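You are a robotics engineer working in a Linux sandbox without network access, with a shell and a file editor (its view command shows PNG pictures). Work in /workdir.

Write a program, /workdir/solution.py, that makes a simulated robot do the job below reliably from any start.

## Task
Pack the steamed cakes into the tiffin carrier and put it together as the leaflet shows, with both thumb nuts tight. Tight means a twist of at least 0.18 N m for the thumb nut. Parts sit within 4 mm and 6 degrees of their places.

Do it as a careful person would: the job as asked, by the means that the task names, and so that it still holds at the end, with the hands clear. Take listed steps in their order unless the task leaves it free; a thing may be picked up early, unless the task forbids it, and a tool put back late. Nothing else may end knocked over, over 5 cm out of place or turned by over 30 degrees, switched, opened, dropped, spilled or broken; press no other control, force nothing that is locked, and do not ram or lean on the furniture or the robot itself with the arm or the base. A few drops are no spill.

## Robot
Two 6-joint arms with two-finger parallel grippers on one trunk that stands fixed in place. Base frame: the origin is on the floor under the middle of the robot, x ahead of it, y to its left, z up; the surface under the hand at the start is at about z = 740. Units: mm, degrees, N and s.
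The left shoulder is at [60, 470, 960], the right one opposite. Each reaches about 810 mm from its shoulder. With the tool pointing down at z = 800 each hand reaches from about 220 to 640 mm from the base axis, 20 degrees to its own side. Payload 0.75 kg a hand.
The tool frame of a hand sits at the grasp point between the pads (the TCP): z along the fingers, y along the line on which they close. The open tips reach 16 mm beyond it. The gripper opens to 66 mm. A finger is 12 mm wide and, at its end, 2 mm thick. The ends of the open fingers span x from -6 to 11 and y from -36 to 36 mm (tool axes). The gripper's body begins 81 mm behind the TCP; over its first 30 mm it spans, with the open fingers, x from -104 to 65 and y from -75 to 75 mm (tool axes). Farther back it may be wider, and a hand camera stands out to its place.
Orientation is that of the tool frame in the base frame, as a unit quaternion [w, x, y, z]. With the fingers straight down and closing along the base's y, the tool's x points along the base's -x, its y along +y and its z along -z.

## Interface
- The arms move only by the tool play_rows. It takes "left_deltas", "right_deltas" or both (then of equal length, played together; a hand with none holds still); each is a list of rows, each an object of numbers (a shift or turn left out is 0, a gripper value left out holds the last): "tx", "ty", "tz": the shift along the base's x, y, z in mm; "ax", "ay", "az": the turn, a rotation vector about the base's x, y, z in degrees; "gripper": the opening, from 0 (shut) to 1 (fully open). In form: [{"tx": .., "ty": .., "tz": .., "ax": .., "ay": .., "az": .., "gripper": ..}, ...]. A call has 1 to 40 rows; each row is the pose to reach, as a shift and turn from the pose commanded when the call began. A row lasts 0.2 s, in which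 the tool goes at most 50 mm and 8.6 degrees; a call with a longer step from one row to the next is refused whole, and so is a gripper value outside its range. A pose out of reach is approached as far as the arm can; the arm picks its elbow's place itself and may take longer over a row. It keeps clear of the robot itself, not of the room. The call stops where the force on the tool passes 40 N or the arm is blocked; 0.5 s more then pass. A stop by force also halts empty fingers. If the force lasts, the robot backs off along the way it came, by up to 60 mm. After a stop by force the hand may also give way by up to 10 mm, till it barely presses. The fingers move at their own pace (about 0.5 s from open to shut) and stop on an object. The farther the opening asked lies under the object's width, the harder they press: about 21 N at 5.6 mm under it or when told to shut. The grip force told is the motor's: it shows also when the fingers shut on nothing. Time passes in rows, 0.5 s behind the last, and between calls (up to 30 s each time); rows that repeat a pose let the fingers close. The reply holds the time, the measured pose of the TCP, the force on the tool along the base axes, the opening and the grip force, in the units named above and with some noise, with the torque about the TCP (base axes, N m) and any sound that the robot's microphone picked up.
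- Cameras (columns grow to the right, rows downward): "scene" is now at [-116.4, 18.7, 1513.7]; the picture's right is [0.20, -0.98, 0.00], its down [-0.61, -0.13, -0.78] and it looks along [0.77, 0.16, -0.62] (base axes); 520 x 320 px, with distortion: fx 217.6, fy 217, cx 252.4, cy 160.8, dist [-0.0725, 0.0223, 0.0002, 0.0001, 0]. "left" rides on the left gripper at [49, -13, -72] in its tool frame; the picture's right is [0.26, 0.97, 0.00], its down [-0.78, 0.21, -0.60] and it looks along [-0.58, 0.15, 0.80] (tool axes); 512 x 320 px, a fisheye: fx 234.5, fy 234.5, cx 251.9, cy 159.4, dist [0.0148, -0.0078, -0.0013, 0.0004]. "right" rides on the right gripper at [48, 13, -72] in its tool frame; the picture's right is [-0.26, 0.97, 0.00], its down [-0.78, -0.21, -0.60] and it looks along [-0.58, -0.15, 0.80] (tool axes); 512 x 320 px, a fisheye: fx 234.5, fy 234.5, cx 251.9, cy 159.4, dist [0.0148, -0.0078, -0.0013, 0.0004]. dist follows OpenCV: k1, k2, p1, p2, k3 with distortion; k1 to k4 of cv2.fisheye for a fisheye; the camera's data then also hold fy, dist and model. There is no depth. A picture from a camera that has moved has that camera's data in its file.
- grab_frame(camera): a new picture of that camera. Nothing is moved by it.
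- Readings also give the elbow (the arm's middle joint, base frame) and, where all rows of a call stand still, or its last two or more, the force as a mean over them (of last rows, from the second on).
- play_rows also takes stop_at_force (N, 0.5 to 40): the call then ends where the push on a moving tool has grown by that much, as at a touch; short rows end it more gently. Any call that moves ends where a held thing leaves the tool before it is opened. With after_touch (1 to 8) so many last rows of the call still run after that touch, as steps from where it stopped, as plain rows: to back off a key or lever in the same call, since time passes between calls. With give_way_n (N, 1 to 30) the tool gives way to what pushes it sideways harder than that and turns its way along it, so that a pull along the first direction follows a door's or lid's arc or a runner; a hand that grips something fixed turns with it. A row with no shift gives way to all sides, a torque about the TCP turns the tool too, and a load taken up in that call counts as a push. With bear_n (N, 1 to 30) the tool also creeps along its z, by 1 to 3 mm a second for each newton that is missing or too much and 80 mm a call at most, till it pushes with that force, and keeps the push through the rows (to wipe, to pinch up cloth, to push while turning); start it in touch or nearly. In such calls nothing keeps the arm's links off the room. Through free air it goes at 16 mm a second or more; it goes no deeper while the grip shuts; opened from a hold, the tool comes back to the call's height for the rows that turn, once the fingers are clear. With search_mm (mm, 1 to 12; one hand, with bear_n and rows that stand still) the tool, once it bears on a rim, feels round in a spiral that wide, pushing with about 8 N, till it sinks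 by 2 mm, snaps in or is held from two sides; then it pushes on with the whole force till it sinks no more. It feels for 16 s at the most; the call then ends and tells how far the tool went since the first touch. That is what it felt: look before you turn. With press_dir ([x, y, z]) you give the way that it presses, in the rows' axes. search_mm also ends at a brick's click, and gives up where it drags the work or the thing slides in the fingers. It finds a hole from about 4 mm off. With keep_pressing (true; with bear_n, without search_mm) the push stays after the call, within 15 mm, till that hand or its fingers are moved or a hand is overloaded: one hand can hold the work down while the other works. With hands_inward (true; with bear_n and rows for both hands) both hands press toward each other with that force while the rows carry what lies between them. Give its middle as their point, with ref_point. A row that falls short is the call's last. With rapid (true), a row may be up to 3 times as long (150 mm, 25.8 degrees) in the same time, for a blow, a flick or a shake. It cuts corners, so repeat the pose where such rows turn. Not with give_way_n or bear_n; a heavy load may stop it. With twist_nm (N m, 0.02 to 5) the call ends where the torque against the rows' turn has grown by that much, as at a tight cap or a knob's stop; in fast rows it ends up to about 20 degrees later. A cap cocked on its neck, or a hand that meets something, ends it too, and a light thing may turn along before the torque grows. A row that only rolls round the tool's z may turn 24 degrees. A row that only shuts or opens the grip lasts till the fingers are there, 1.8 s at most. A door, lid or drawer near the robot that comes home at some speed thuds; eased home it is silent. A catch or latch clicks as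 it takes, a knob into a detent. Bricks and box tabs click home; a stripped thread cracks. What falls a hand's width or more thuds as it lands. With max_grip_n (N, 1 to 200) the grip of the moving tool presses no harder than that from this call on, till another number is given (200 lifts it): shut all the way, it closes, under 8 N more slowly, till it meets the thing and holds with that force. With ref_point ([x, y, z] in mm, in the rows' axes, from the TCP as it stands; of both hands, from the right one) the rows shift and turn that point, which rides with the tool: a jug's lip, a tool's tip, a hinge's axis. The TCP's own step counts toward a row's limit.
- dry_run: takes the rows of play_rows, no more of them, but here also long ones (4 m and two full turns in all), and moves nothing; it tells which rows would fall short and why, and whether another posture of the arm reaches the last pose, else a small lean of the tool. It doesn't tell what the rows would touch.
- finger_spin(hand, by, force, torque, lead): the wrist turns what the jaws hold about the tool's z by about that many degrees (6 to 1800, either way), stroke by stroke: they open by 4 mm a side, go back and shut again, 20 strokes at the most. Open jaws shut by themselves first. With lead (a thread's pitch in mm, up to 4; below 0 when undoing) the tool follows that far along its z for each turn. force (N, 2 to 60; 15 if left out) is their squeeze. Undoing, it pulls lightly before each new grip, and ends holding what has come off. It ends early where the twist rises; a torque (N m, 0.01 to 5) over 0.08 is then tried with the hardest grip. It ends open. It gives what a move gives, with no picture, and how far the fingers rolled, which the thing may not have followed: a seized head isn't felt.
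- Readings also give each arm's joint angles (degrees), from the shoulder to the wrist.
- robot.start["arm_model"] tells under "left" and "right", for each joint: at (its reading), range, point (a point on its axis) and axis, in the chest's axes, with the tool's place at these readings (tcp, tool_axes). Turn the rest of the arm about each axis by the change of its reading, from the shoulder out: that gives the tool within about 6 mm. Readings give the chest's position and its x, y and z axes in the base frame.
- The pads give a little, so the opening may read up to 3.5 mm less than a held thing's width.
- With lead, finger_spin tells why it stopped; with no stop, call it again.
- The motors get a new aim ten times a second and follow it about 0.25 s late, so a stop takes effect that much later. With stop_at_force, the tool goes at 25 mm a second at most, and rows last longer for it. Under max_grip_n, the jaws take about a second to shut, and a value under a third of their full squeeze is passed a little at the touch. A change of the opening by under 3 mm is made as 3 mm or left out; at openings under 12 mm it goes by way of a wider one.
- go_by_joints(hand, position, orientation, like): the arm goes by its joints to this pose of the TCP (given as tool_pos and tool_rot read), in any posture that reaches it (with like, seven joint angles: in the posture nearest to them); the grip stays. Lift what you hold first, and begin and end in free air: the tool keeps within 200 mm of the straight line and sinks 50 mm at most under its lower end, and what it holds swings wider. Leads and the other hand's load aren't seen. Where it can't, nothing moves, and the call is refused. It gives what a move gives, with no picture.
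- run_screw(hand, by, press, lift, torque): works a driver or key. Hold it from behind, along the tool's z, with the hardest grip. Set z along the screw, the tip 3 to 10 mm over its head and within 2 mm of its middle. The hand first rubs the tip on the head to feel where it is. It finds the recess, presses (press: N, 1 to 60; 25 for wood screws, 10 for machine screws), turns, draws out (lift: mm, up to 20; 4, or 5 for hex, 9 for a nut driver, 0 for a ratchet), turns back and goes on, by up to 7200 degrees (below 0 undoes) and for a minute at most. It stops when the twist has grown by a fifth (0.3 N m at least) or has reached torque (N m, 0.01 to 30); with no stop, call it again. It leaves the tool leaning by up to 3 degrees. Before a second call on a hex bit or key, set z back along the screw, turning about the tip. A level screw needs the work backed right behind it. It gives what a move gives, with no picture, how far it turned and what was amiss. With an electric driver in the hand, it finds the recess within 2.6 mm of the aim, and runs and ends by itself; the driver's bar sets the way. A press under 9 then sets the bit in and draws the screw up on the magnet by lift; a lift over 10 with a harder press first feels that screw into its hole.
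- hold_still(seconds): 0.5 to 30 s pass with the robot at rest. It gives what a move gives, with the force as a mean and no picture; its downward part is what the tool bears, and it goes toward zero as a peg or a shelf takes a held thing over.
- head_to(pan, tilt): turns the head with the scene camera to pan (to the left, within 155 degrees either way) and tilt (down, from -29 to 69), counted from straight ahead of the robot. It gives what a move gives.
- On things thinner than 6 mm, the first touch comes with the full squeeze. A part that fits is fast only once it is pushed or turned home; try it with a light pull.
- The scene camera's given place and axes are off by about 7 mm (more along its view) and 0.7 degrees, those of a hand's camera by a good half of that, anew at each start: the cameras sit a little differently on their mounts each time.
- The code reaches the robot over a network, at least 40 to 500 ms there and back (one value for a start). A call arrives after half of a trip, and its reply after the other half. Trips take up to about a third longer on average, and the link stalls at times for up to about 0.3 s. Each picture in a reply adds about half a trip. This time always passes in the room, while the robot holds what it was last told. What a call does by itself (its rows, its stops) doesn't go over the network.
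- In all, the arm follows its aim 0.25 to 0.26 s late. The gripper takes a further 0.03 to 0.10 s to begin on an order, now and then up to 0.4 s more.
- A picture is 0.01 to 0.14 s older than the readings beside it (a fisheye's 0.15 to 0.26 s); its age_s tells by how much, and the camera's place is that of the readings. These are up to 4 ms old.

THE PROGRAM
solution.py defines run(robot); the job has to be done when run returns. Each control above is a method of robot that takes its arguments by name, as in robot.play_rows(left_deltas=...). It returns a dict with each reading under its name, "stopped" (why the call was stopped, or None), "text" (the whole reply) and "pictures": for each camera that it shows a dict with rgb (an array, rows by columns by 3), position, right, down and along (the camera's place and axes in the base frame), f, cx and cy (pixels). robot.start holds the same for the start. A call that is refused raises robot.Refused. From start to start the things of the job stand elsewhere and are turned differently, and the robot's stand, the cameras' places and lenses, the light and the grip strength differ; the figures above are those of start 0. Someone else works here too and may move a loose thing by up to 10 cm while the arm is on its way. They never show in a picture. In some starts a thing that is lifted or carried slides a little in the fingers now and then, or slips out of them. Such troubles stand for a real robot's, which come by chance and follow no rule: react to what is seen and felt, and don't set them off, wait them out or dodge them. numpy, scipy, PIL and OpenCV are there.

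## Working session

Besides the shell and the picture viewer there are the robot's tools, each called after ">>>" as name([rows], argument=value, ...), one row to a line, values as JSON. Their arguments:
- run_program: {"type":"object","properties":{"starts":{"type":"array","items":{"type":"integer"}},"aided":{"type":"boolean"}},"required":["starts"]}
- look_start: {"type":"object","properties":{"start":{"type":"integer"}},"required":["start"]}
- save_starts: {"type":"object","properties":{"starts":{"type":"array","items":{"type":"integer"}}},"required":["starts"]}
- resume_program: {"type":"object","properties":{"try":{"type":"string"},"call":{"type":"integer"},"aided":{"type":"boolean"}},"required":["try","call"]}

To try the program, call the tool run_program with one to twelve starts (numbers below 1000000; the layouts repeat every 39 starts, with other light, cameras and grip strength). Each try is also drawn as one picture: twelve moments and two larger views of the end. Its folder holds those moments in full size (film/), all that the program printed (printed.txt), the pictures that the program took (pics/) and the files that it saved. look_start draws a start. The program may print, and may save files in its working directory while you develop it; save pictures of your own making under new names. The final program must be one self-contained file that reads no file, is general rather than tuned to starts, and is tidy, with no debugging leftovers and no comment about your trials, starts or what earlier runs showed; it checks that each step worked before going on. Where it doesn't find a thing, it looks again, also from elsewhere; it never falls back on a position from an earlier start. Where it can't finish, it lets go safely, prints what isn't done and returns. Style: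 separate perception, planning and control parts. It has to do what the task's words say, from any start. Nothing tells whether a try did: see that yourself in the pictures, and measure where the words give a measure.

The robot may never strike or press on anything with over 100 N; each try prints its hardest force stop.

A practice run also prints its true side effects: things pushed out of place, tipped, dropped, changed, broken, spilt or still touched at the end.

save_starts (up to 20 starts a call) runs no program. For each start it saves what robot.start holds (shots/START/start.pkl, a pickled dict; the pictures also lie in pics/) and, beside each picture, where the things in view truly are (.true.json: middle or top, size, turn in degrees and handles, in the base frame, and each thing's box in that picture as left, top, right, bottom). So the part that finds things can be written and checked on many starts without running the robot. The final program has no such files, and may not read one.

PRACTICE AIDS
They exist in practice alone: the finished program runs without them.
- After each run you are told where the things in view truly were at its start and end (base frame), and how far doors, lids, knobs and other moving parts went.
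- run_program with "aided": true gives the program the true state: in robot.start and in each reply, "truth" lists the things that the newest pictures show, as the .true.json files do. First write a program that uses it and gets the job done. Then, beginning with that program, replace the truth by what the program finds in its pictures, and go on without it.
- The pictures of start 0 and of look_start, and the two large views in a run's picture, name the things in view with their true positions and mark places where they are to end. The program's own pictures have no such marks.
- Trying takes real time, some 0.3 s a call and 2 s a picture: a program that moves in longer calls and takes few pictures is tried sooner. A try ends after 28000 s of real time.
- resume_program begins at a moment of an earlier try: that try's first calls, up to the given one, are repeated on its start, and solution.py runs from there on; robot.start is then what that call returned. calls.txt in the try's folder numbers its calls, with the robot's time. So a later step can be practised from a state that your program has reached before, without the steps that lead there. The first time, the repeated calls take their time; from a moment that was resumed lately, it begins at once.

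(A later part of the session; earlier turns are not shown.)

```bash
cd /workdir && cat src/d_view.py src/e_belief.py
```

```text
# ======================================================================================
# Perception: pictures, and fitting the shapes to them
# ======================================================================================

def camera_pose(picture):
    """Where the robot reads its camera to be; z runs along the view."""
    axes = np.column_stack([picture[name] for name in ("right", "down", "along")])
    return pose(picture["position"], Rotation.from_matrix(axes).as_matrix())


class View:
    """One picture with its lens, and the estimated pose of the camera that took it."""

    def __init__(self, picture, camera):
        self.raw = np.asarray(picture["rgb"], np.float32)
        self.image = self.raw
        self.focal = np.array([picture["f"], picture.get("fy", picture["f"])])
        self.middle = np.array([picture["cx"], picture["cy"]])
        self.fisheye = picture.get("model") == "fisheye"
        dist = np.r_[picture.get("dist", []), np.zeros(5)]
        self.dist = dist[:4] if self.fisheye else dist[[0, 1, 4]]
        self.camera = camera
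        self.grid = np.dstack(np.meshgrid(*map(np.arange, self.raw.shape[1::-1])))
        self.free = np.ones(self.raw.shape[:2], bool)

    @property
    def pose(self):
        return self.camera.pose

    def bent(self, x):
        return x * (1 + sum(k * x ** (2 * i + 2) for i, k in enumerate(self.dist)))

    def project_local(self, points):
        side = np.maximum(np.hypot(points[..., 0], points[..., 1]), 1e-9)
        angle = np.minimum(np.arctan2(side, points[..., 2]), 1.45 if self.fisheye else 1.15)
        radius = self.bent(angle if self.fisheye else np.tan(angle))
        return points[..., :2] * (radius / side)[..., None] * self.focal + self.middle

    def project(self, points):
        return self.project_local(apply(inverse(self.pose), points))

    def rays(self, pixels):
        """Directions in the base frame."""
        flat = (np.asarray(pixels, float) - self.middle) / self.focal
        radius = np.maximum(norm(flat, axis=-1), 1e-9)
        x = radius.copy()
        for _ in range(8):
            x += radius - self.bent(x)
        angle = x if self.fisheye else np.arctan(x)
        local = np.concatenate([flat * (np.sin(angle) / radius)[..., None], np.cos(angle)[..., None]], -1)
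        return local @ self.pose[:3, :3].T

    def on_plane(self, pixels, z):
        rays = self.rays(pixels)
        return self.pose[:3, 3] + rays * ((z - self.pose[2, 3]) / np.minimum(rays[..., 2:], -1e-3))

    def inside(self, pixels, margin=2):
        size = np.array(self.raw.shape[1::-1])
        ok = ((pixels >= margin) & (pixels <= size - 1 - margin)).all(-1)
        return ok & (norm(pixels - self.middle, axis=-1) < 250 - margin) if self.fisheye else ok

    def shows(self, pixels, margin=2):
        """Whether the pixels lie in the picture and clear of the robot."""
        ok = self.inside(pixels, margin)
        index = np.where(ok[..., None], np.rint(pixels), 0).astype(int)
        return ok & self.free[index[..., 1], index[..., 0]]

    def sample(self, pixels, image=None):
        image = self.image if image is None else image
        flat = pixels.reshape(-1, 2).astype(np.float32)
        padded = np.vstack([flat, np.zeros((256 - len(flat) % 256, 2), np.float32)]).reshape(-1, 256, 2)
        values = cv2.remap(image, padded, None, cv2.INTER_LINEAR, borderMode=cv2.BORDER_REPLICATE)
        return values.reshape((-1,) + image.shape[2:])[:len(flat)].reshape(pixels.shape[:-1] + image.shape[2:])

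    def hide(self, outlines, margin):
        """Marks the pixels behind some convex bodies, each given by points on it."""
        covered = np.zeros(self.free.shape, np.uint8)
        for points in outlines:
            local = apply(inverse(self.pose), points)
            if (local[:, 2] > 0).sum() > 2:
                pixels = np.rint(self.project_local(local[local[:, 2] > 0])).astype(np.int32)
                cv2.fillConvexPoly(covered, cv2.convexHull(pixels), 1)
        self.free &= cv2.dilate(covered, np.ones((2 * margin + 1,) * 2, np.uint8)) == 0


def cast(things, eye, rays):
    """Per ray: the distance to the first thing, that thing's index and the material."""
    depth = np.full(len(rays), np.inf)
    owner = np.full(len(rays), -1)
    material = np.full(len(rays), MATERIAL["unknown"])
    for index, thing in enumerate(things):
        at = thing.pose
        local_eye, local_rays = apply(inverse(at), eye), rays @ at[:3, :3]
        for solid in thing.solids:
            to_centre = solid.centre - local_eye
            grazing = to_centre @ to_centre - solid.reach ** 2
            near = np.flatnonzero(local_rays @ to_centre > (np.sqrt(grazing) if grazing > 0 else -np.inf))
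            if len(near):
                distance, hit = solid.cast(local_eye, local_rays[near])
                first = distance < depth[near]
                near = near[first]
                depth[near], owner[near], material[near] = distance[first], index, hit[first]
    return depth, owner, material


def visible_edges(view, things, chosen, spacing=3.0):
    """Edge points of the chosen things that should show, with the materials on both sides."""
    eye = view.pose[:3, 3]
    parts = []
    for thing in chosen:
        index, at = things.index(thing), thing.pose
        edges = [solid.edges(apply(inverse(at), eye)) for solid in thing.solids]
        piece = np.repeat(np.arange(len(edges)), [len(points) for points, _ in edges])
        local, steps = (np.vstack(part) for part in zip(*edges))
        pixels = view.project(apply(at, local))
        tangent = view.project(apply(at, local + steps)) - pixels
        travelled = np.cumsum(np.minimum(norm(tangent, axis=1), spacing)) // spacing
        keep = np.flatnonzero((np.diff(travelled, prepend=-1) > 0) & view.shows(pixels, 4))
        parts.append((np.full(len(keep), index), 20 * index + piece[keep], local[keep], pixels[keep],
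                      unit(tangent[keep] @ [[0, 1], [-1, 0]]), norm(apply(at, local[keep]) - eye, axis=1)))
    owner, piece, local, pixels, normal, distance = (np.concatenate(part) for part in zip(*parts))
    probes = pixels + np.array([-0.9, 0.9, -3.2, 3.2])[:, None, None] * normal
    depth, hit, material = (a.reshape(4, -1) for a in cast(things, eye, view.rays(probes.reshape(-1, 2))))
    depth, mine, slack = depth[:2] - distance, hit[:2] == owner, 3 + 0.035 * distance
    keep = (mine & (np.abs(depth) < 3 * slack)).any(0) & (material[0] != material[1])
    keep &= (depth.max(0) > -0.4 * slack) & (mine | (depth > -0.3 * slack)).all(0) & (depth.min(0) > -3 * slack)
    shades = np.einsum("knc,nc->kn", MEAN_COLOUR[material], CONTRAST[material[0], material[1]])
    keep &= np.maximum(shades[0] - shades[2], shades[3] - shades[1]) <= 0.7 * (shades[1] - shades[0])
    return dict(owner=owner[keep], piece=piece[keep], local=local[keep], pixels=pixels[keep], normal=normal[keep],
                material=material[:2].T[keep])


def match_edges(view, edges, reach):
    """Finds each edge along its normal; gives the offsets and how clear the finds are."""
    offsets = np.arange(-reach - 2, reach + 2.1, 0.5)
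    normal = edges["normal"]
    tangent = normal @ [[0, 1], [-1, 0]]
    line = edges["pixels"][:, None] + offsets[:, None] * normal[:, None]
    profile = sum(view.sample(line + k * tangent[:, None]) for k in (-1, 0, 1)) / 3
    step = (profile[:, 6:] + profile[:, 5:-1] + profile[:, 4:-2] - profile[:, 2:-4] - profile[:, 1:-5] - profile[:, :-6]) / 3
    offsets, line = offsets[3:-3], line[:, 3:-3]
    first, second = edges["material"].T
    expected = CONTRAST[first, second]
    signed = np.einsum("nlc,nc->nl", step, expected)
    strength = np.where(expected.any(1)[:, None], signed, norm(step, axis=2)) * view.shows(line, 3)
    inner = strength[:, 1:-1]
    peak = (inner >= strength[:, :-2]) & (inner > strength[:, 2:]) & (inner > 5)
    score = np.where(peak, np.sqrt(np.abs(inner)) * np.exp(-0.5 * (offsets[1:-1] / (0.7 * reach)) ** 2), 0)
    rows, best = np.arange(len(score)), score.argmax(1) + 1
    before, at, after = (strength[rows, best + k] for k in (-1, 0, 1))
    fine = 0.25 * (before - after) / np.minimum(before - 2 * at + after, -1e-6)
    return offsets[best] + np.clip(fine, -0.5, 0.5), np.where(score.max(1) > 0, np.clip(at / 30, 0, 1), 0)


def contrast_table():
    """For each pair of materials, the colour direction that tells them apart best."""
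    scatter = [np.outer(colour, colour) * spread ** 2 + np.eye(3) * 14 ** 2 for *colour, spread in COLOURS.values()]
    table = np.zeros((len(scatter), len(scatter), 3))
    for i, j in itertools.permutations(range(len(scatter)), 2):
        if MATERIAL["unknown"] not in (i, j) or MATERIAL["robot"] in (i, j):
            both = scatter[i] + scatter[j]
            table[i, j] = unit(np.linalg.solve(0.25 * both + np.eye(3) * 15 ** 2, MEAN_COLOUR[j] - MEAN_COLOUR[i]))
    return table


MEAN_COLOUR = np.array(list(COLOURS.values()), float)[:, :3]
CONTRAST = contrast_table()


def edge_maps(view, edges, reach):
    """For each edge point, a map of how much the picture around it looks like that edge."""
    smooth = cv2.GaussianBlur(view.image, (0, 0), 0.8)
    slopes = np.dstack([cv2.Sobel(smooth, cv2.CV_32F, 1, 0), cv2.Sobel(smooth, cv2.CV_32F, 0, 1)]) / 8
    slopes /= norm(slopes, axis=2, keepdims=True) + 4
    seen = view.shows(view.grid)
    padded = np.pad(slopes * seen[..., None], ((reach, reach), (reach, reach), (0, 0)))
    hidden = np.pad(~seen, reach, constant_values=True)
    maps = []
    for (u, v), normal, pair in zip(np.rint(edges["pixels"]).astype(int), edges["normal"], edges["material"]):
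        window = np.s_[v:v + 2 * reach + 1, u:u + 2 * reach + 1]
        across = padded[window][..., :3] * np.float32(normal[0]) + padded[window][..., 3:] * np.float32(normal[1])
        expected = CONTRAST[tuple(pair)].astype(np.float32)
        likeness = np.maximum(across @ expected, 0) ** 2 if expected.any() else 0.6 * (across ** 2).sum(2)
        maps.append(np.where(hidden[window], 0.12, likeness))
    return np.array(maps, np.float32)


class Node:
    """Something whose pose is estimated: it rides on a parent, or stands in the room if that is None."""

    def __init__(self, kind, local, parent=None):
        self.kind, self.local, self.parent = kind, local, parent
        self.solids = SOLIDS.get(kind, [])
        self.slot = None

    @property
    def pose(self):
        return self.local if self.parent is None else self.parent.pose @ self.local

    @property
    def place(self):
        return self.pose[:3, 3]

    def nudged(self, local, step):
        return moved(local, step)

    def effect(self):
        """How a small step of the node, in its parent's axes, moves it in the room."""
        return np.eye(6) if self.parent is None else np.kron(np.eye(2), self.parent.pose[:3, :3])

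    def rides_on(self, other):
        return self.parent is not None and (self.parent is other or self.parent.rides_on(other))


class Linkage(Node):
    """An arm's tool, known from the readings and the estimated errors of the six joint angles."""

    def __init__(self, chain):
        super().__init__("linkage", np.zeros(6))
        self.chain, self.joints, self.read = chain, None, None
        self.known = None, None, None

    @property
    def pose(self):
        if self.known[0] is not self.local or self.known[1] is not self.read:
            change = self.chain.tool(self.joints + self.local) @ inverse(self.chain.tool(self.joints))
            self.known = self.local, self.read, change @ self.read
        return self.known[2]

    def nudged(self, local, step):
        return local + step

    def effect(self):
        return self.chain.jacobian(self.joints + self.local)


class Belief:
    """The nodes and the joint covariance of their errors, six numbers each: a Kalman filter."""

    def __init__(self):
        self.nodes = []
        self.covariance = np.zeros((0, 0))

    def add(self, node, spread):
        self.covariance = np.pad(self.covariance, (0, 6))
        node.slot = slice(6 * len(self.nodes), 6 * len(self.nodes) + 6)
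        self.nodes.append(node)
        self.loosen(node, spread)
        return node

    def remove(self, node):
        for axis in (0, 1):
            self.covariance = np.delete(self.covariance, node.slot, axis)
        self.nodes.remove(node)
        for index, other in enumerate(self.nodes):
            other.slot = slice(6 * index, 6 * index + 6)

    def loosen(self, node, spread):
        """Adds doubt: six standard deviations of the node's own step, or a matrix of such steps."""
        modes = np.diag(spread) if np.ndim(spread) == 1 else spread
        self.covariance[node.slot, node.slot] += modes @ modes.T

    def fade(self, node, share):
        """Keeps only a share of what the node's error has in common with its past."""
        self.covariance[node.slot] *= share
        self.covariance[:, node.slot] *= share

    def put(self, node, local, spread, parent=None):
        """Starts afresh on a node's pose."""
        node.local, node.parent = local, parent
        self.fade(node, 0)
        self.loosen(node, spread)

    def slope(self, node):
        """How the errors of all nodes move this one in the room."""
        result = np.zeros((6, len(self.covariance))) if node.parent is None else self.carried(node.parent, node.place)
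        result[:, node.slot] = node.effect()
        return result

    def carried(self, node, point):
        """How the errors move a point that rides on the node."""
        return carry_matrix(point - node.place) @ self.slope(node)

    def attach(self, node, parent):
        """Lets the node ride on another parent from now on, where it is."""
        at, slope = node.pose, self.slope(node)
        node.parent = parent
        node.local = at if parent is None else inverse(parent.pose) @ at
        change = np.eye(len(self.covariance))
        change[node.slot] = node.effect().T @ (slope if parent is None else slope - self.carried(parent, at[:3, 3]))
        self.covariance = change @ self.covariance @ change.T

    def doubt(self, node, other, point=None):
        """Standard deviations of where a point of one node is, and how it is turned, beside another."""
        point = node.place if point is None else point
        slope = self.carried(node, point) - self.carried(other, point)
        return np.sqrt(np.abs(np.diag(slope @ self.covariance @ slope.T)))

    def saved(self):
        return [node.local for node in self.nodes], self.covariance.copy()

    def restore(self, saved, steps=None):
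        self.covariance = saved[1].copy()
        for node, local in zip(self.nodes, saved[0]):
            node.local = local if steps is None else node.nudged(local, steps[node.slot])


class Fit:
    """Corrects the belief by one picture, matching the edges of the chosen things.

    The other things only hide what lies behind them.
    """

    EDGES_PER_PIECE = 60    # the errors along one solid's edges do not average out beyond so many

    def __init__(self, belief, view, things, chosen):
        self.belief, self.view, self.things, self.chosen = belief, view, list(things), list(chosen)
        self.before = belief.saved()
        self.modes = root_of(belief.covariance)
        self.x = np.zeros(self.modes.shape[1])
        self.spread = np.eye(len(self.x))
        self.edges, self.good = None, None

    def set(self, x):
        self.x = x
        self.belief.restore(self.before, self.modes @ x)

    def slopes(self, edges):
        """How each mode of the belief moves each edge point in the picture."""
        result = np.zeros((len(edges["owner"]), 2, len(self.x)))
        camera = self.view.camera
        for index in np.unique(edges["owner"]):
            thing, mine = self.things[index], edges["owner"] == index
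            points = apply(thing.pose, edges["local"][mine])
            gains = (self.view.project(points[:, None] + 0.01 * np.eye(3)) - edges["pixels"][mine, None]) * 100
            gains = gains.transpose(0, 2, 1)
            gains = np.dstack([gains, np.radians(np.cross((points - thing.place)[:, None], gains))])
            result[mine] = gains @ ((self.belief.slope(thing) - self.belief.carried(camera, thing.place)) @ self.modes)
        return result

    def search(self, particles=800):
        """Looks for the best match anywhere within the belief's doubt."""
        edges = visible_edges(self.view, self.things, self.chosen)
        if len(edges["owner"]) < 8:
            return self
        edges = {key: value[::len(value) // 300 + 1] for key, value in edges.items()}
        slopes = self.slopes(edges)
        reach = int(min(2.5 * np.percentile(norm(slopes, axis=2), 80), 45))
        if reach < 3:
            return self
        count, reach = len(slopes), max(reach, 6)
        stiffness, axes = np.linalg.eigh(np.einsum("nik,nil->kl", slopes, slopes) / count)
        main = np.flatnonzero(stiffness > min(0.5, stiffness[-1] / 2))[-9:]
        stiffness, axes = stiffness[main], axes[:, main]
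        slopes = (slopes @ axes).reshape(2 * count, -1)
        maps, rng = edge_maps(self.view, edges, reach), np.random.default_rng(0)
        crowd = np.vstack([np.zeros(len(main)), 1.2 * rng.normal(size=(3 * particles, len(main)))])
        for blur in [b for b in (7, 5, 4, 3, 2, 1.5, 1, 0.7) if b <= 0.4 * reach]:
            size = 2 * int(0.6 * blur) + 1
            stack = cv2.dilate(maps.reshape(-1, maps.shape[2]), np.ones((size, size), np.uint8))
            stack = cv2.GaussianBlur(stack, (0, 0), 0.5 * blur).reshape(maps.shape)
            stride = 1 / np.sqrt(stiffness / (0.5 * blur) ** 2 + 6)
            for _ in range(3):
                at = np.clip(np.rint(slopes @ crowd.T).astype(int) + reach, 0, 2 * reach)
                score = stack[np.arange(count)[:, None], at[1::2], at[::2]].mean(0)
                best = crowd[np.argsort(0.002 * ((crowd + self.x @ axes) ** 2).sum(1) - score)[:particles // 16]]
                crowd = np.repeat(best, 15, 0)
                crowd = np.vstack([best, crowd + stride * rng.normal(size=crowd.shape)])
        self.set(self.x + axes @ crowd[0])
        return self

    def refine(self, reaches=(4, 3, 2, 2)):
        """Pulls the edges onto the picture's, paying less and less heed to strays."""
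        for reach in reaches:
            edges = visible_edges(self.view, self.things, self.chosen)
            offset, clearness = match_edges(self.view, edges, reach)
            slopes = np.einsum("ni,nik->nk", edges["normal"], self.slopes(edges))
            share = 1 / (1 + np.bincount(edges["piece"])[edges["piece"]] / self.EDGES_PER_PIECE)
            step = np.zeros(len(self.x))
            for scale in (0.6 * reach, 0.4 * reach, 0.3 * reach):
                weight = 2 * share * clearness / (1 + ((offset - slopes @ step) / scale) ** 2) ** 2
                self.spread = np.linalg.inv(slopes.T * weight @ slopes + np.eye(len(step)))
                step = self.spread @ (slopes.T @ (weight * offset) - self.x)
            self.set(self.x + step)
            self.edges, self.good = edges, (clearness > 0.25) & (np.abs(offset - slopes @ step) < 1.3)
        return self

    def support(self, thing, *materials):
        """How many of a thing's edge points should show, and which share of them was found."""
        mine = self.edges["owner"] == self.things.index(thing)
        if materials:
            mine &= np.isin(self.edges["material"], [MATERIAL[m] for m in materials]).any(1)
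        return mine.sum(), self.good[mine].sum() / max(mine.sum(), 1)

    def keep(self):
        self.belief.covariance = self.modes @ self.spread @ self.modes.T

    def undo(self):
        self.belief.restore(self.before)
```

```bash
cd /workdir && cat src/f_scene.py src/g_plan.py src/h_control.py dev/debug.py dev/lib.py dev/x3.py dev/mk.sh dev/om.py
```

```text
class Scene:
    """The things on the table, and the looks that keep their poses up to date."""

    def __init__(self, rig):
        self.rig, self.belief = rig, rig.belief
        self.things, self.gains = [], {}
        self.seen = {}

    def add(self, kind, at, spread, parent=None):
        self.things.append(self.belief.add(Node(kind, at, parent), spread))
        return self.things[-1]

    def of_kind(self, kind):
        return [thing for thing in self.things if thing.kind == kind]

    def find_mount(self, arm, picture):
        """Places a hand's camera on its mount by the outlines of the fingers."""
        arm.hand.solids = gripper_solids(arm.gap)
        Fit(self.belief, View(picture, arm.camera), [arm.hand], [arm.hand]).search().refine().keep()

    def hand_view(self, arm, picture=None):
        picture = picture or self.rig.picture(arm.name)
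        arm.linkage.read = camera_pose(picture) @ inverse(arm.told_mount)
        view = View(picture, arm.camera)
        view.hide([apply(arm.pose, solid.samples[0]) for solid in gripper_solids(arm.gap)], 3)
        self.balance(view, arm.name)
        return view

    def balance(self, view, name):
        """Scales the colours so that the work board is of its usual grey."""
        pixels = view.grid[4::8, 4::8].reshape(-1, 2)
        pixels = pixels[view.shows(pixels)]
        material = cast(self.things, view.pose[:3, 3], view.rays(pixels))[2]
        board = pixels[material == MATERIAL["board"]]
        if len(board) > 60:
            self.gains[name] = 80 / np.maximum(np.median(view.sample(board, view.raw), 0), 20)
        view.image = view.raw * np.float32(self.gains.get(name, 0.8))

    def look(self, arm, *loose):
        """Takes a picture with a hand and corrects the belief; tells whether the loose things showed."""
        return self.register(self.hand_view(arm), loose)

    def register(self, view, loose=()):
        self.seen = {}
        firm = [thing for thing in self.things if thing not in loose and thing.kind != "table"]
        for _ in range(3):
            fit = Fit(self.belief, view, self.things, firm).search().refine()
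            self.seen.update({thing: fit.support(thing) for thing in firm})
            astray = [thing for thing in firm if self.seen[thing][0] and self.seen[thing][1] < 0.45]
            if not astray or len(astray) == len(firm):
                break
            fit.undo()
            firm = [thing for thing in firm if thing not in astray]
        fit.undo() if astray else fit.keep()
        for thing in loose:
            fit = Fit(self.belief, view, self.things, [thing]).search().refine()
            self.seen[thing] = fit.support(thing)
            fit.keep() if self.shows(thing) else fit.undo()
        return all(map(self.shows, loose))

    def shows(self, thing):
        count, share = self.seen.get(thing, (0, 0))
        return count >= 12 and share > 0.55


# ======================================================================================
# Planning
# ======================================================================================

DOWN = np.diag([-1.0, 1.0, -1.0])


def tool_turn(yaw, lean=0.0, roll=0.0):
    """The tool pointing down with its camera side at yaw + 180; a lean swings its body to that side."""
    return about(2, yaw) @ about(1, -lean) @ about(0, roll) @ DOWN


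def glide(a, b, pace=1.0, laps=0):
    """The poses of a straight move, one a row, starting and ending gently; laps adds turns about z."""
    change = b[:3, :3] @ a[:3, :3].T
    tip = swing(UP, change.T @ UP).T
    twist, tip = yaw_of(change @ tip.T) + 360 * laps, turn_of(tip)
    shift = b[:3, 3] - a[:3, 3]
    length = max(norm(shift) / 40, np.hypot(twist, norm(tip)) / 6.8) / pace
    count = int(length) + (3 if length > 1 else 1)
    speeds = np.minimum(np.minimum(np.arange(count), np.arange(count)[::-1]) + 0.6, 2) if count > 4 else np.ones(count)
    speeds = np.minimum(speeds, 1.3)
    return np.array([pose(a[:3, 3] + s * shift, about(2, s * twist) @ turn(s * tip) @ a[:3, :3])
                     for s in np.cumsum(speeds) / speeds.sum()])


# ======================================================================================
# Control
# ======================================================================================

class Trouble(Exception):
    """A step did not work out."""


class Arm:
    """One arm: its estimated true pose, and moves that make up for the friction in its joints."""

    FRICTION = np.array([0.25, 0.4, 0.33, 0.15, 0.15, 0.2])     # how far a joint trails its aim
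    DRIFT = np.array([0.8, 0.8, 0.8, 0.15, 0.15, 0.15])         # what the joints' errors do not explain
    FULL_GAP = 66.0

    def __init__(self, rig, name):
        self.rig, self.name, belief, start = rig, name, rig.belief, rig.robot.start
        self.chain = Chain(np.add(start["chest position"], start["arm_model"][name]["point"][1]))
        usual = pose(self.chain.shoulder * [1, 0.4, 0] + [350, 0, 850], DOWN)
        errors = np.linalg.solve(self.chain.jacobian(self.chain.joints(usual)), np.diag([4, 4, 3, 3, 3, 3]))
        self.linkage = belief.add(Linkage(self.chain), errors)
        self.hand = belief.add(Node("hand", np.eye(4), self.linkage), self.DRIFT)
        self.gap, self.held = self.FULL_GAP, None
        self.update(start)
        self.told_mount = inverse(self.linkage.read) @ camera_pose(start["pictures"][name])
        self.camera = belief.add(Node("camera", self.told_mount, self.hand), [3, 3, 3.5, 0.2, 0.2, 0.2])

    @property
    def pose(self):
        return self.hand.pose

    def update(self, reply):
        joints = np.delete(reply[self.name + "_joint angles"], 2)
        w, *xyz = reply[self.name + "_tool_rot"]
        if self.linkage.joints is not None:
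            share = np.exp(-norm((joints - self.linkage.joints) / [40, 40, 60, 80, 80, 200]))
            self.hand.local = moved(np.eye(4), share * step_between(np.eye(4), self.hand.local))
            self.rig.belief.fade(self.hand, share)
            self.rig.belief.loosen(self.hand, self.DRIFT * np.sqrt(1 - share ** 2))
        self.linkage.joints = joints
        self.linkage.read = pose(reply[self.name + "_tool_pos"], Rotation.from_quat([*xyz, w]).as_matrix())
        self.gap = reply[self.name + "_finger_gap"]

    def joints_for(self, poses):
        """The joint readings at which the tool truly has these poses."""
        return self.chain.joints(np.asarray(poses) @ inverse(self.hand.local)) - self.linkage.local

    def slack(self, poses):
        return self.chain.slack(self.joints_for(poses))

    def play(self, rows, **options):
        return self.rig.call("play_rows", **{self.name + "_deltas": rows}, **options)

    def follow(self, poses, gap=None, **options):
        """Goes through the poses, one a row; tells why it stopped early, if it did."""
        first = self.joints_for(self.pose)
        joints = np.vstack([first, self.joints_for(poses)])
        push = np.zeros_like(joints)
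        for k in range(1, len(joints)):
            push[k] = np.clip(push[k - 1] + 6 * (joints[k] - joints[k - 1]), -self.FRICTION, self.FRICTION)
        aims = [self.chain.tool(q) for q in [*(joints + push), joints[-1] + push[-1], joints[-1]]]
        origin, rows = aims[0], []
        for index, aim in enumerate(aims[1:], 2):
            step = step_between(origin, aim)
            rows.append(dict(zip(("tx", "ty", "tz", "ax", "ay", "az"), map(float, step))))
            if gap is not None:
                rows[-1]["gripper"] = float(np.clip(gap / self.FULL_GAP, 0, 1))
            if len(rows) == 40 or norm(step[3:]) > 160 or index == len(aims):
                stopped = self.play(rows, **options)["stopped"]
                if stopped:
                    return stopped
                origin, rows = aim, []
        return None

    def move(self, target, pace=1.0, **options):
        """Goes straight to a nearby pose."""
        return self.follow(glide(self.pose, target, pace), **options)

    def settle(self, target, within=1.0, tries=4):
        """Corrects the pose in free air until it is that near, in mm and in half degrees."""
        for _ in range(tries):
            if norm(step_between(self.pose, target) * [1, 1, 0.5, 1, 1, 2]) < within:
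                break
            self.move(target)

    def grip(self, gap, force=200):
        self.play([{"gripper": float(np.clip(gap / self.FULL_GAP, 0, 1))}] * 2, max_grip_n=force)


class Rig:
    """The robot, with the belief about its arms kept up to date."""

    def __init__(self, robot):
        self.robot, self.belief = robot, Belief()
        self.left, self.right = self.arms = Arm(self, "left"), Arm(self, "right")
        self.reply = robot.start

    def other(self, arm):
        return self.right if arm is self.left else self.left

    def call(self, control, **arguments):
        self.reply = getattr(self.robot, control)(**arguments)
        for arm in self.arms:
            arm.update(self.reply)
        return self.reply

    def picture(self, name):
        return self.robot.grab_frame(camera=name)["pictures"][name]


# ---------------- dev only ----------------
import pickle, time
np.set_printoptions(linewidth=220,suppress=True,precision=1)
KIND=lambda n:n.replace('tiffin ','').replace('steamed ','').replace('carrying ','').replace('thumb ','').replace('black work ','')
class Tap:
    """records calls"""
    def __init__(s,robot): s._r=robot; s.start=robot.start; s.Refused=robot.Refused; s.log=[]; s.times=[]; s.n=0; s.truth=robot.start.get('truth')
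    def __getattr__(s,k):
        if k.startswith('__'): raise AttributeError(k)
        f=getattr(s._r,k)
        def g(**a):
            t0=time.time(); r=f(**a); s.n+=1; s.times.append((k,len(a.get('left_deltas',a.get('right_deltas',[]))),time.time()-t0,r.get('time_s'))); s.log.append((k,a,r)); s.truth=r.get('truth') or s.truth
            if r.get('stopped'): print(f'  [{s.n}] stopped:',r['stopped'])
            for w in('thud','click','crack','sound','heard'):
                if w in r.get('text',''): print(f'  [{s.n}] SOUND',[l for l in r['text'].split('\n') if w in l]); break
            return r
        return g
    def save(s): pickle.dump(dict(start=s.start,log=s.log,times=s.times),open('log.pkl','wb'))
def overlay(view,things,scale=2):
    im=cv2.resize(np.clip(view.raw,0,255).astype(np.uint8)[...,::-1],None,fx=scale,fy=scale,interpolation=cv2.INTER_CUBIC)
    e=visible_edges(view,things,[t for t in things if t.kind!='table']); off,cl=match_edges(view,e,2)
    for p,o,c in zip(e['pixels'],off,cl):
        cv2.circle(im,tuple(np.rint(((p+.5)*scale-.5)*4).astype(int)),int(scale*1.6),(0,255,0) if c>.25 and abs(o)<1.3 else (0,0,255),-1,cv2.LINE_AA,2)
    return im
_register=Scene.register
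def register(self,view,loose=()):
    t0=time.time(); r=_register(self,view,loose); n=self.rig.robot.n
    if DRAW: cv2.imwrite(f'o{n:04d}.jpg',overlay(view,self.things),[1,88])
    bad=[(t.kind,int(c),round(float(s),2)) for t,(c,s) in self.seen.items() if c>8 and s<.55]
    print(f'  [{n}] look {time.time()-t0:.1f}s',[(t.kind,int(self.seen[t][0]),round(float(self.seen[t][1]),2)) for t in loose if t in self.seen],'BAD '+str(bad) if bad else '')
    return r
Scene.register=register; DRAW=True
def from_truth(scene,truth):
    seen=set()
    for t in truth:
        k=KIND(t['name'])
        if k not in SOLIDS or (k,tuple(t['centre'])) in seen: continue
        seen.add((k,tuple(t['centre'])))
        if t.get('tilt'): continue
        yaw=0 if k=='nut' or 'cake' in k else 1
        n=scene.add(k,flat_pose(*t['centre'][:2],t['foot_top_z'][0] if k!='board' else 749,t['yaw']),[1,1,0,0,0,yaw*.5] if k!='board' else [.3,.3,0,0,0,.3])
        if k=='board': scene.add('table',np.eye(4),np.zeros(6),n)
def show(p): return f'{p[:3,3]} yaw {yaw_of(p):.1f} tilt {min(tilt_of(p),180-tilt_of(p)):.1f}'
def go(arm,target,**k):
    for laps in(0,1,-1):
        P=glide(arm.pose,target,k.get('pace',1),laps); q=arm.joints_for(P)
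        if np.abs(np.diff(q,axis=0)).max(initial=0)<60 and arm.chain.slack(q).min()>-4: break
    else: print('NO WAY',show(target),arm.joints_for(target)); return 'no way'
    k.pop('pace',0); return arm.follow(P,**k)
def aided_start(robot):
    robot=Tap(robot); rig=Rig(robot); sc=Scene(rig); from_truth(sc,robot.start['truth'])
    for a in rig.arms: sc.find_mount(a,robot.start['pictures'][a.name])
    for a in rig.arms: sc.register(sc.hand_view(a,robot.start['pictures'][a.name]))
    return robot,rig,sc
import sys,pickle,json,glob,os
for f in sorted(glob.glob('/workdir/src/*.py'))+['/workdir/dev/debug.py']: exec(compile(open(f).read(),f,'exec'),globals())
def layout(s):
    return sum([json.load(open(f'/workdir/shots/{s}/pics/000_{c}.true.json'))['things'] for c in('scene','left','right')],[])
class Still:
    Refused=Exception
    def __init__(s,n): s.start=pickle.load(open(f'/workdir/shots/{n}/start.pkl','rb')); s.start['truth']=layout(n)
def sheet(ims,cols,name='/workdir/v/a.png'):
    ims=list(ims)
    while len(ims)%cols: ims.append(ims[0]*0)
    cv2.imwrite(name,np.vstack([np.hstack(ims[i:i+cols]) for i in range(0,len(ims),cols)]))
def run(robot):
    t0=time.time(); robot,rig,sc=aided_start(robot); L,R=rig.arms
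    try: body(robot,rig,sc,L,R)
    finally: robot.save(); print('real',time.time()-t0)
def brief(r): return ' | '.join(l for l in r['text'].split('\n') if not l.startswith(('right_','chest','head','left_elbow','left_joint','truth')))[:700]
def body(robot,rig,sc,L,R):
    fr=sc.of_kind('frame')[0]; nut=min(sc.of_kind('nut'),key=lambda n:n.place[1])
    go(R,pose((300,-300,1000),tool_turn(0)))
    for p,y,l in(((330,330,1000),0,0),((420,400,1000),-100,-10)):
        t=pose(p,tool_turn(y,l)); go(L,t); sc.look(L)
    G=lambda:pose(nut.place+[1,0,20],tool_turn(0))
    go(L,raised(G(),150),gap=45); go(L,raised(G(),40)); sc.belief.loosen(nut,[3,3,0,0,0,0]); sc.look(L,nut)
    go(L,raised(G(),12)); L.settle(raised(G(),12)); t=G(); go(L,t,pace=.4); L.settle(t,1.5); print('err',step_between(t,L.pose))
    L.grip(0); print('gap',L.gap); sc.belief.attach(nut,L.hand); l0=nut.local
    go(L,raised(L.pose,60)); sc.belief.loosen(nut,[1.5,1.5,1.5,2,2,0]); sc.look(L,nut); print('in hand',nut.local[:3,3],nut.local[:3,2]*57)
    go(L,raised(L.pose,160))
    def goal(z):
        p=pose(apply(fr.pose,[-SPAN,0,ROD_TOP+z]),swing(nut.pose[:3,2],UP)@nut.pose[:3,:3]); return p@inverse(nut.local)
    def report(): print('nut',nut.place-apply(fr.pose,[-SPAN,0,ROD_TOP]),sc.belief.doubt(nut,fr)[:3],'tilt',round(tilt_of(nut.pose),1),rig.reply['left_ft_force'],L.gap)
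    go(L,goal(40))
    for z in(12,4):
        t=goal(z); go(L,t,pace=.5); L.settle(t,.8,4); sc.belief.loosen(nut,[.1,.1,.1,.2,.2,0]); sc.look(L,nut); report()
    L.settle(goal(3),.6,5); report()
    go(L,goal(-5),pace=.1); sc.belief.loosen(nut,[.5,.5,2,1,1,0]); sc.look(L,nut); report()
    sc.belief.attach(nut,fr)
    for by in (180,720):
        r=rig.call('finger_spin',hand='left',by=by,lead=1.0,force=15); print(brief(r))
        sc.belief.loosen(nut,[.5,.5,2,1,1,0]); sc.look(L,nut); report()
    go(L,raised(L.pose,40),gap=66); sc.look(L,nut); report()
    # drag by pressing on the base
    p=apply(fr.pose,[0,-45,BASE_TOP]); T=tool_turn(0,10); t=pose(p-16*T[:,2],T)
    go(L,shifted(L.pose,[-110,-70,0])); go(L,shifted(t,[-30,0,170])); go(L,raised(t,10)); L.settle(raised(t,5),2)
    for dz in(-8,-6):
        go(L,raised(L.pose,dz),pace=.1); print('press',L.pose[:3,3]-t[:3,3],rig.reply['left_ft_force'])
    for i in range(2):
        go(L,shifted(L.pose,[-10,0,0]),pace=.1); print('drag',L.pose[:3,3]-t[:3,3],rig.reply['left_ft_force'])
    go(L,raised(L.pose,40)); sc.belief.loosen(fr,[10,5,0,0,0,3]); sc.look(L,fr); print(show(fr.pose))
#!/bin/bash
cd /workdir; cat src/*.py "$@" > solution.py
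import sys,cv2,numpy as np,glob
# om.py run cols scale numbers... : overlays (o) or raw pictures (p prefix)
d=glob.glob(f'/workdir/runs/{int(sys.argv[1]):03d}_*')[0]; cols=int(sys.argv[2]); s=float(sys.argv[3]); ims=[]
for n in sys.argv[4:]:
    f=glob.glob(f'{d}/pics/{int(n[1:]):03d}_*.png')[0] if n[0]=='p' else f'{d}/o{int(n):04d}.jpg'
    im=cv2.imread(f); im=cv2.resize(im,(int(512*s),int(320*s)),interpolation=cv2.INTER_AREA if im.shape[1]>512*s else cv2.INTER_CUBIC)
    cv2.putText(im,n,(5,18),0,0.6,(0,0,255),2); ims.append(im)
while len(ims)%cols: ims.append(np.zeros_like(ims[0]))
cv2.imwrite('/workdir/v/a.png',np.vstack([np.hstack(ims[i:i+cols]) for i in range(0,len(ims),cols)]))
```

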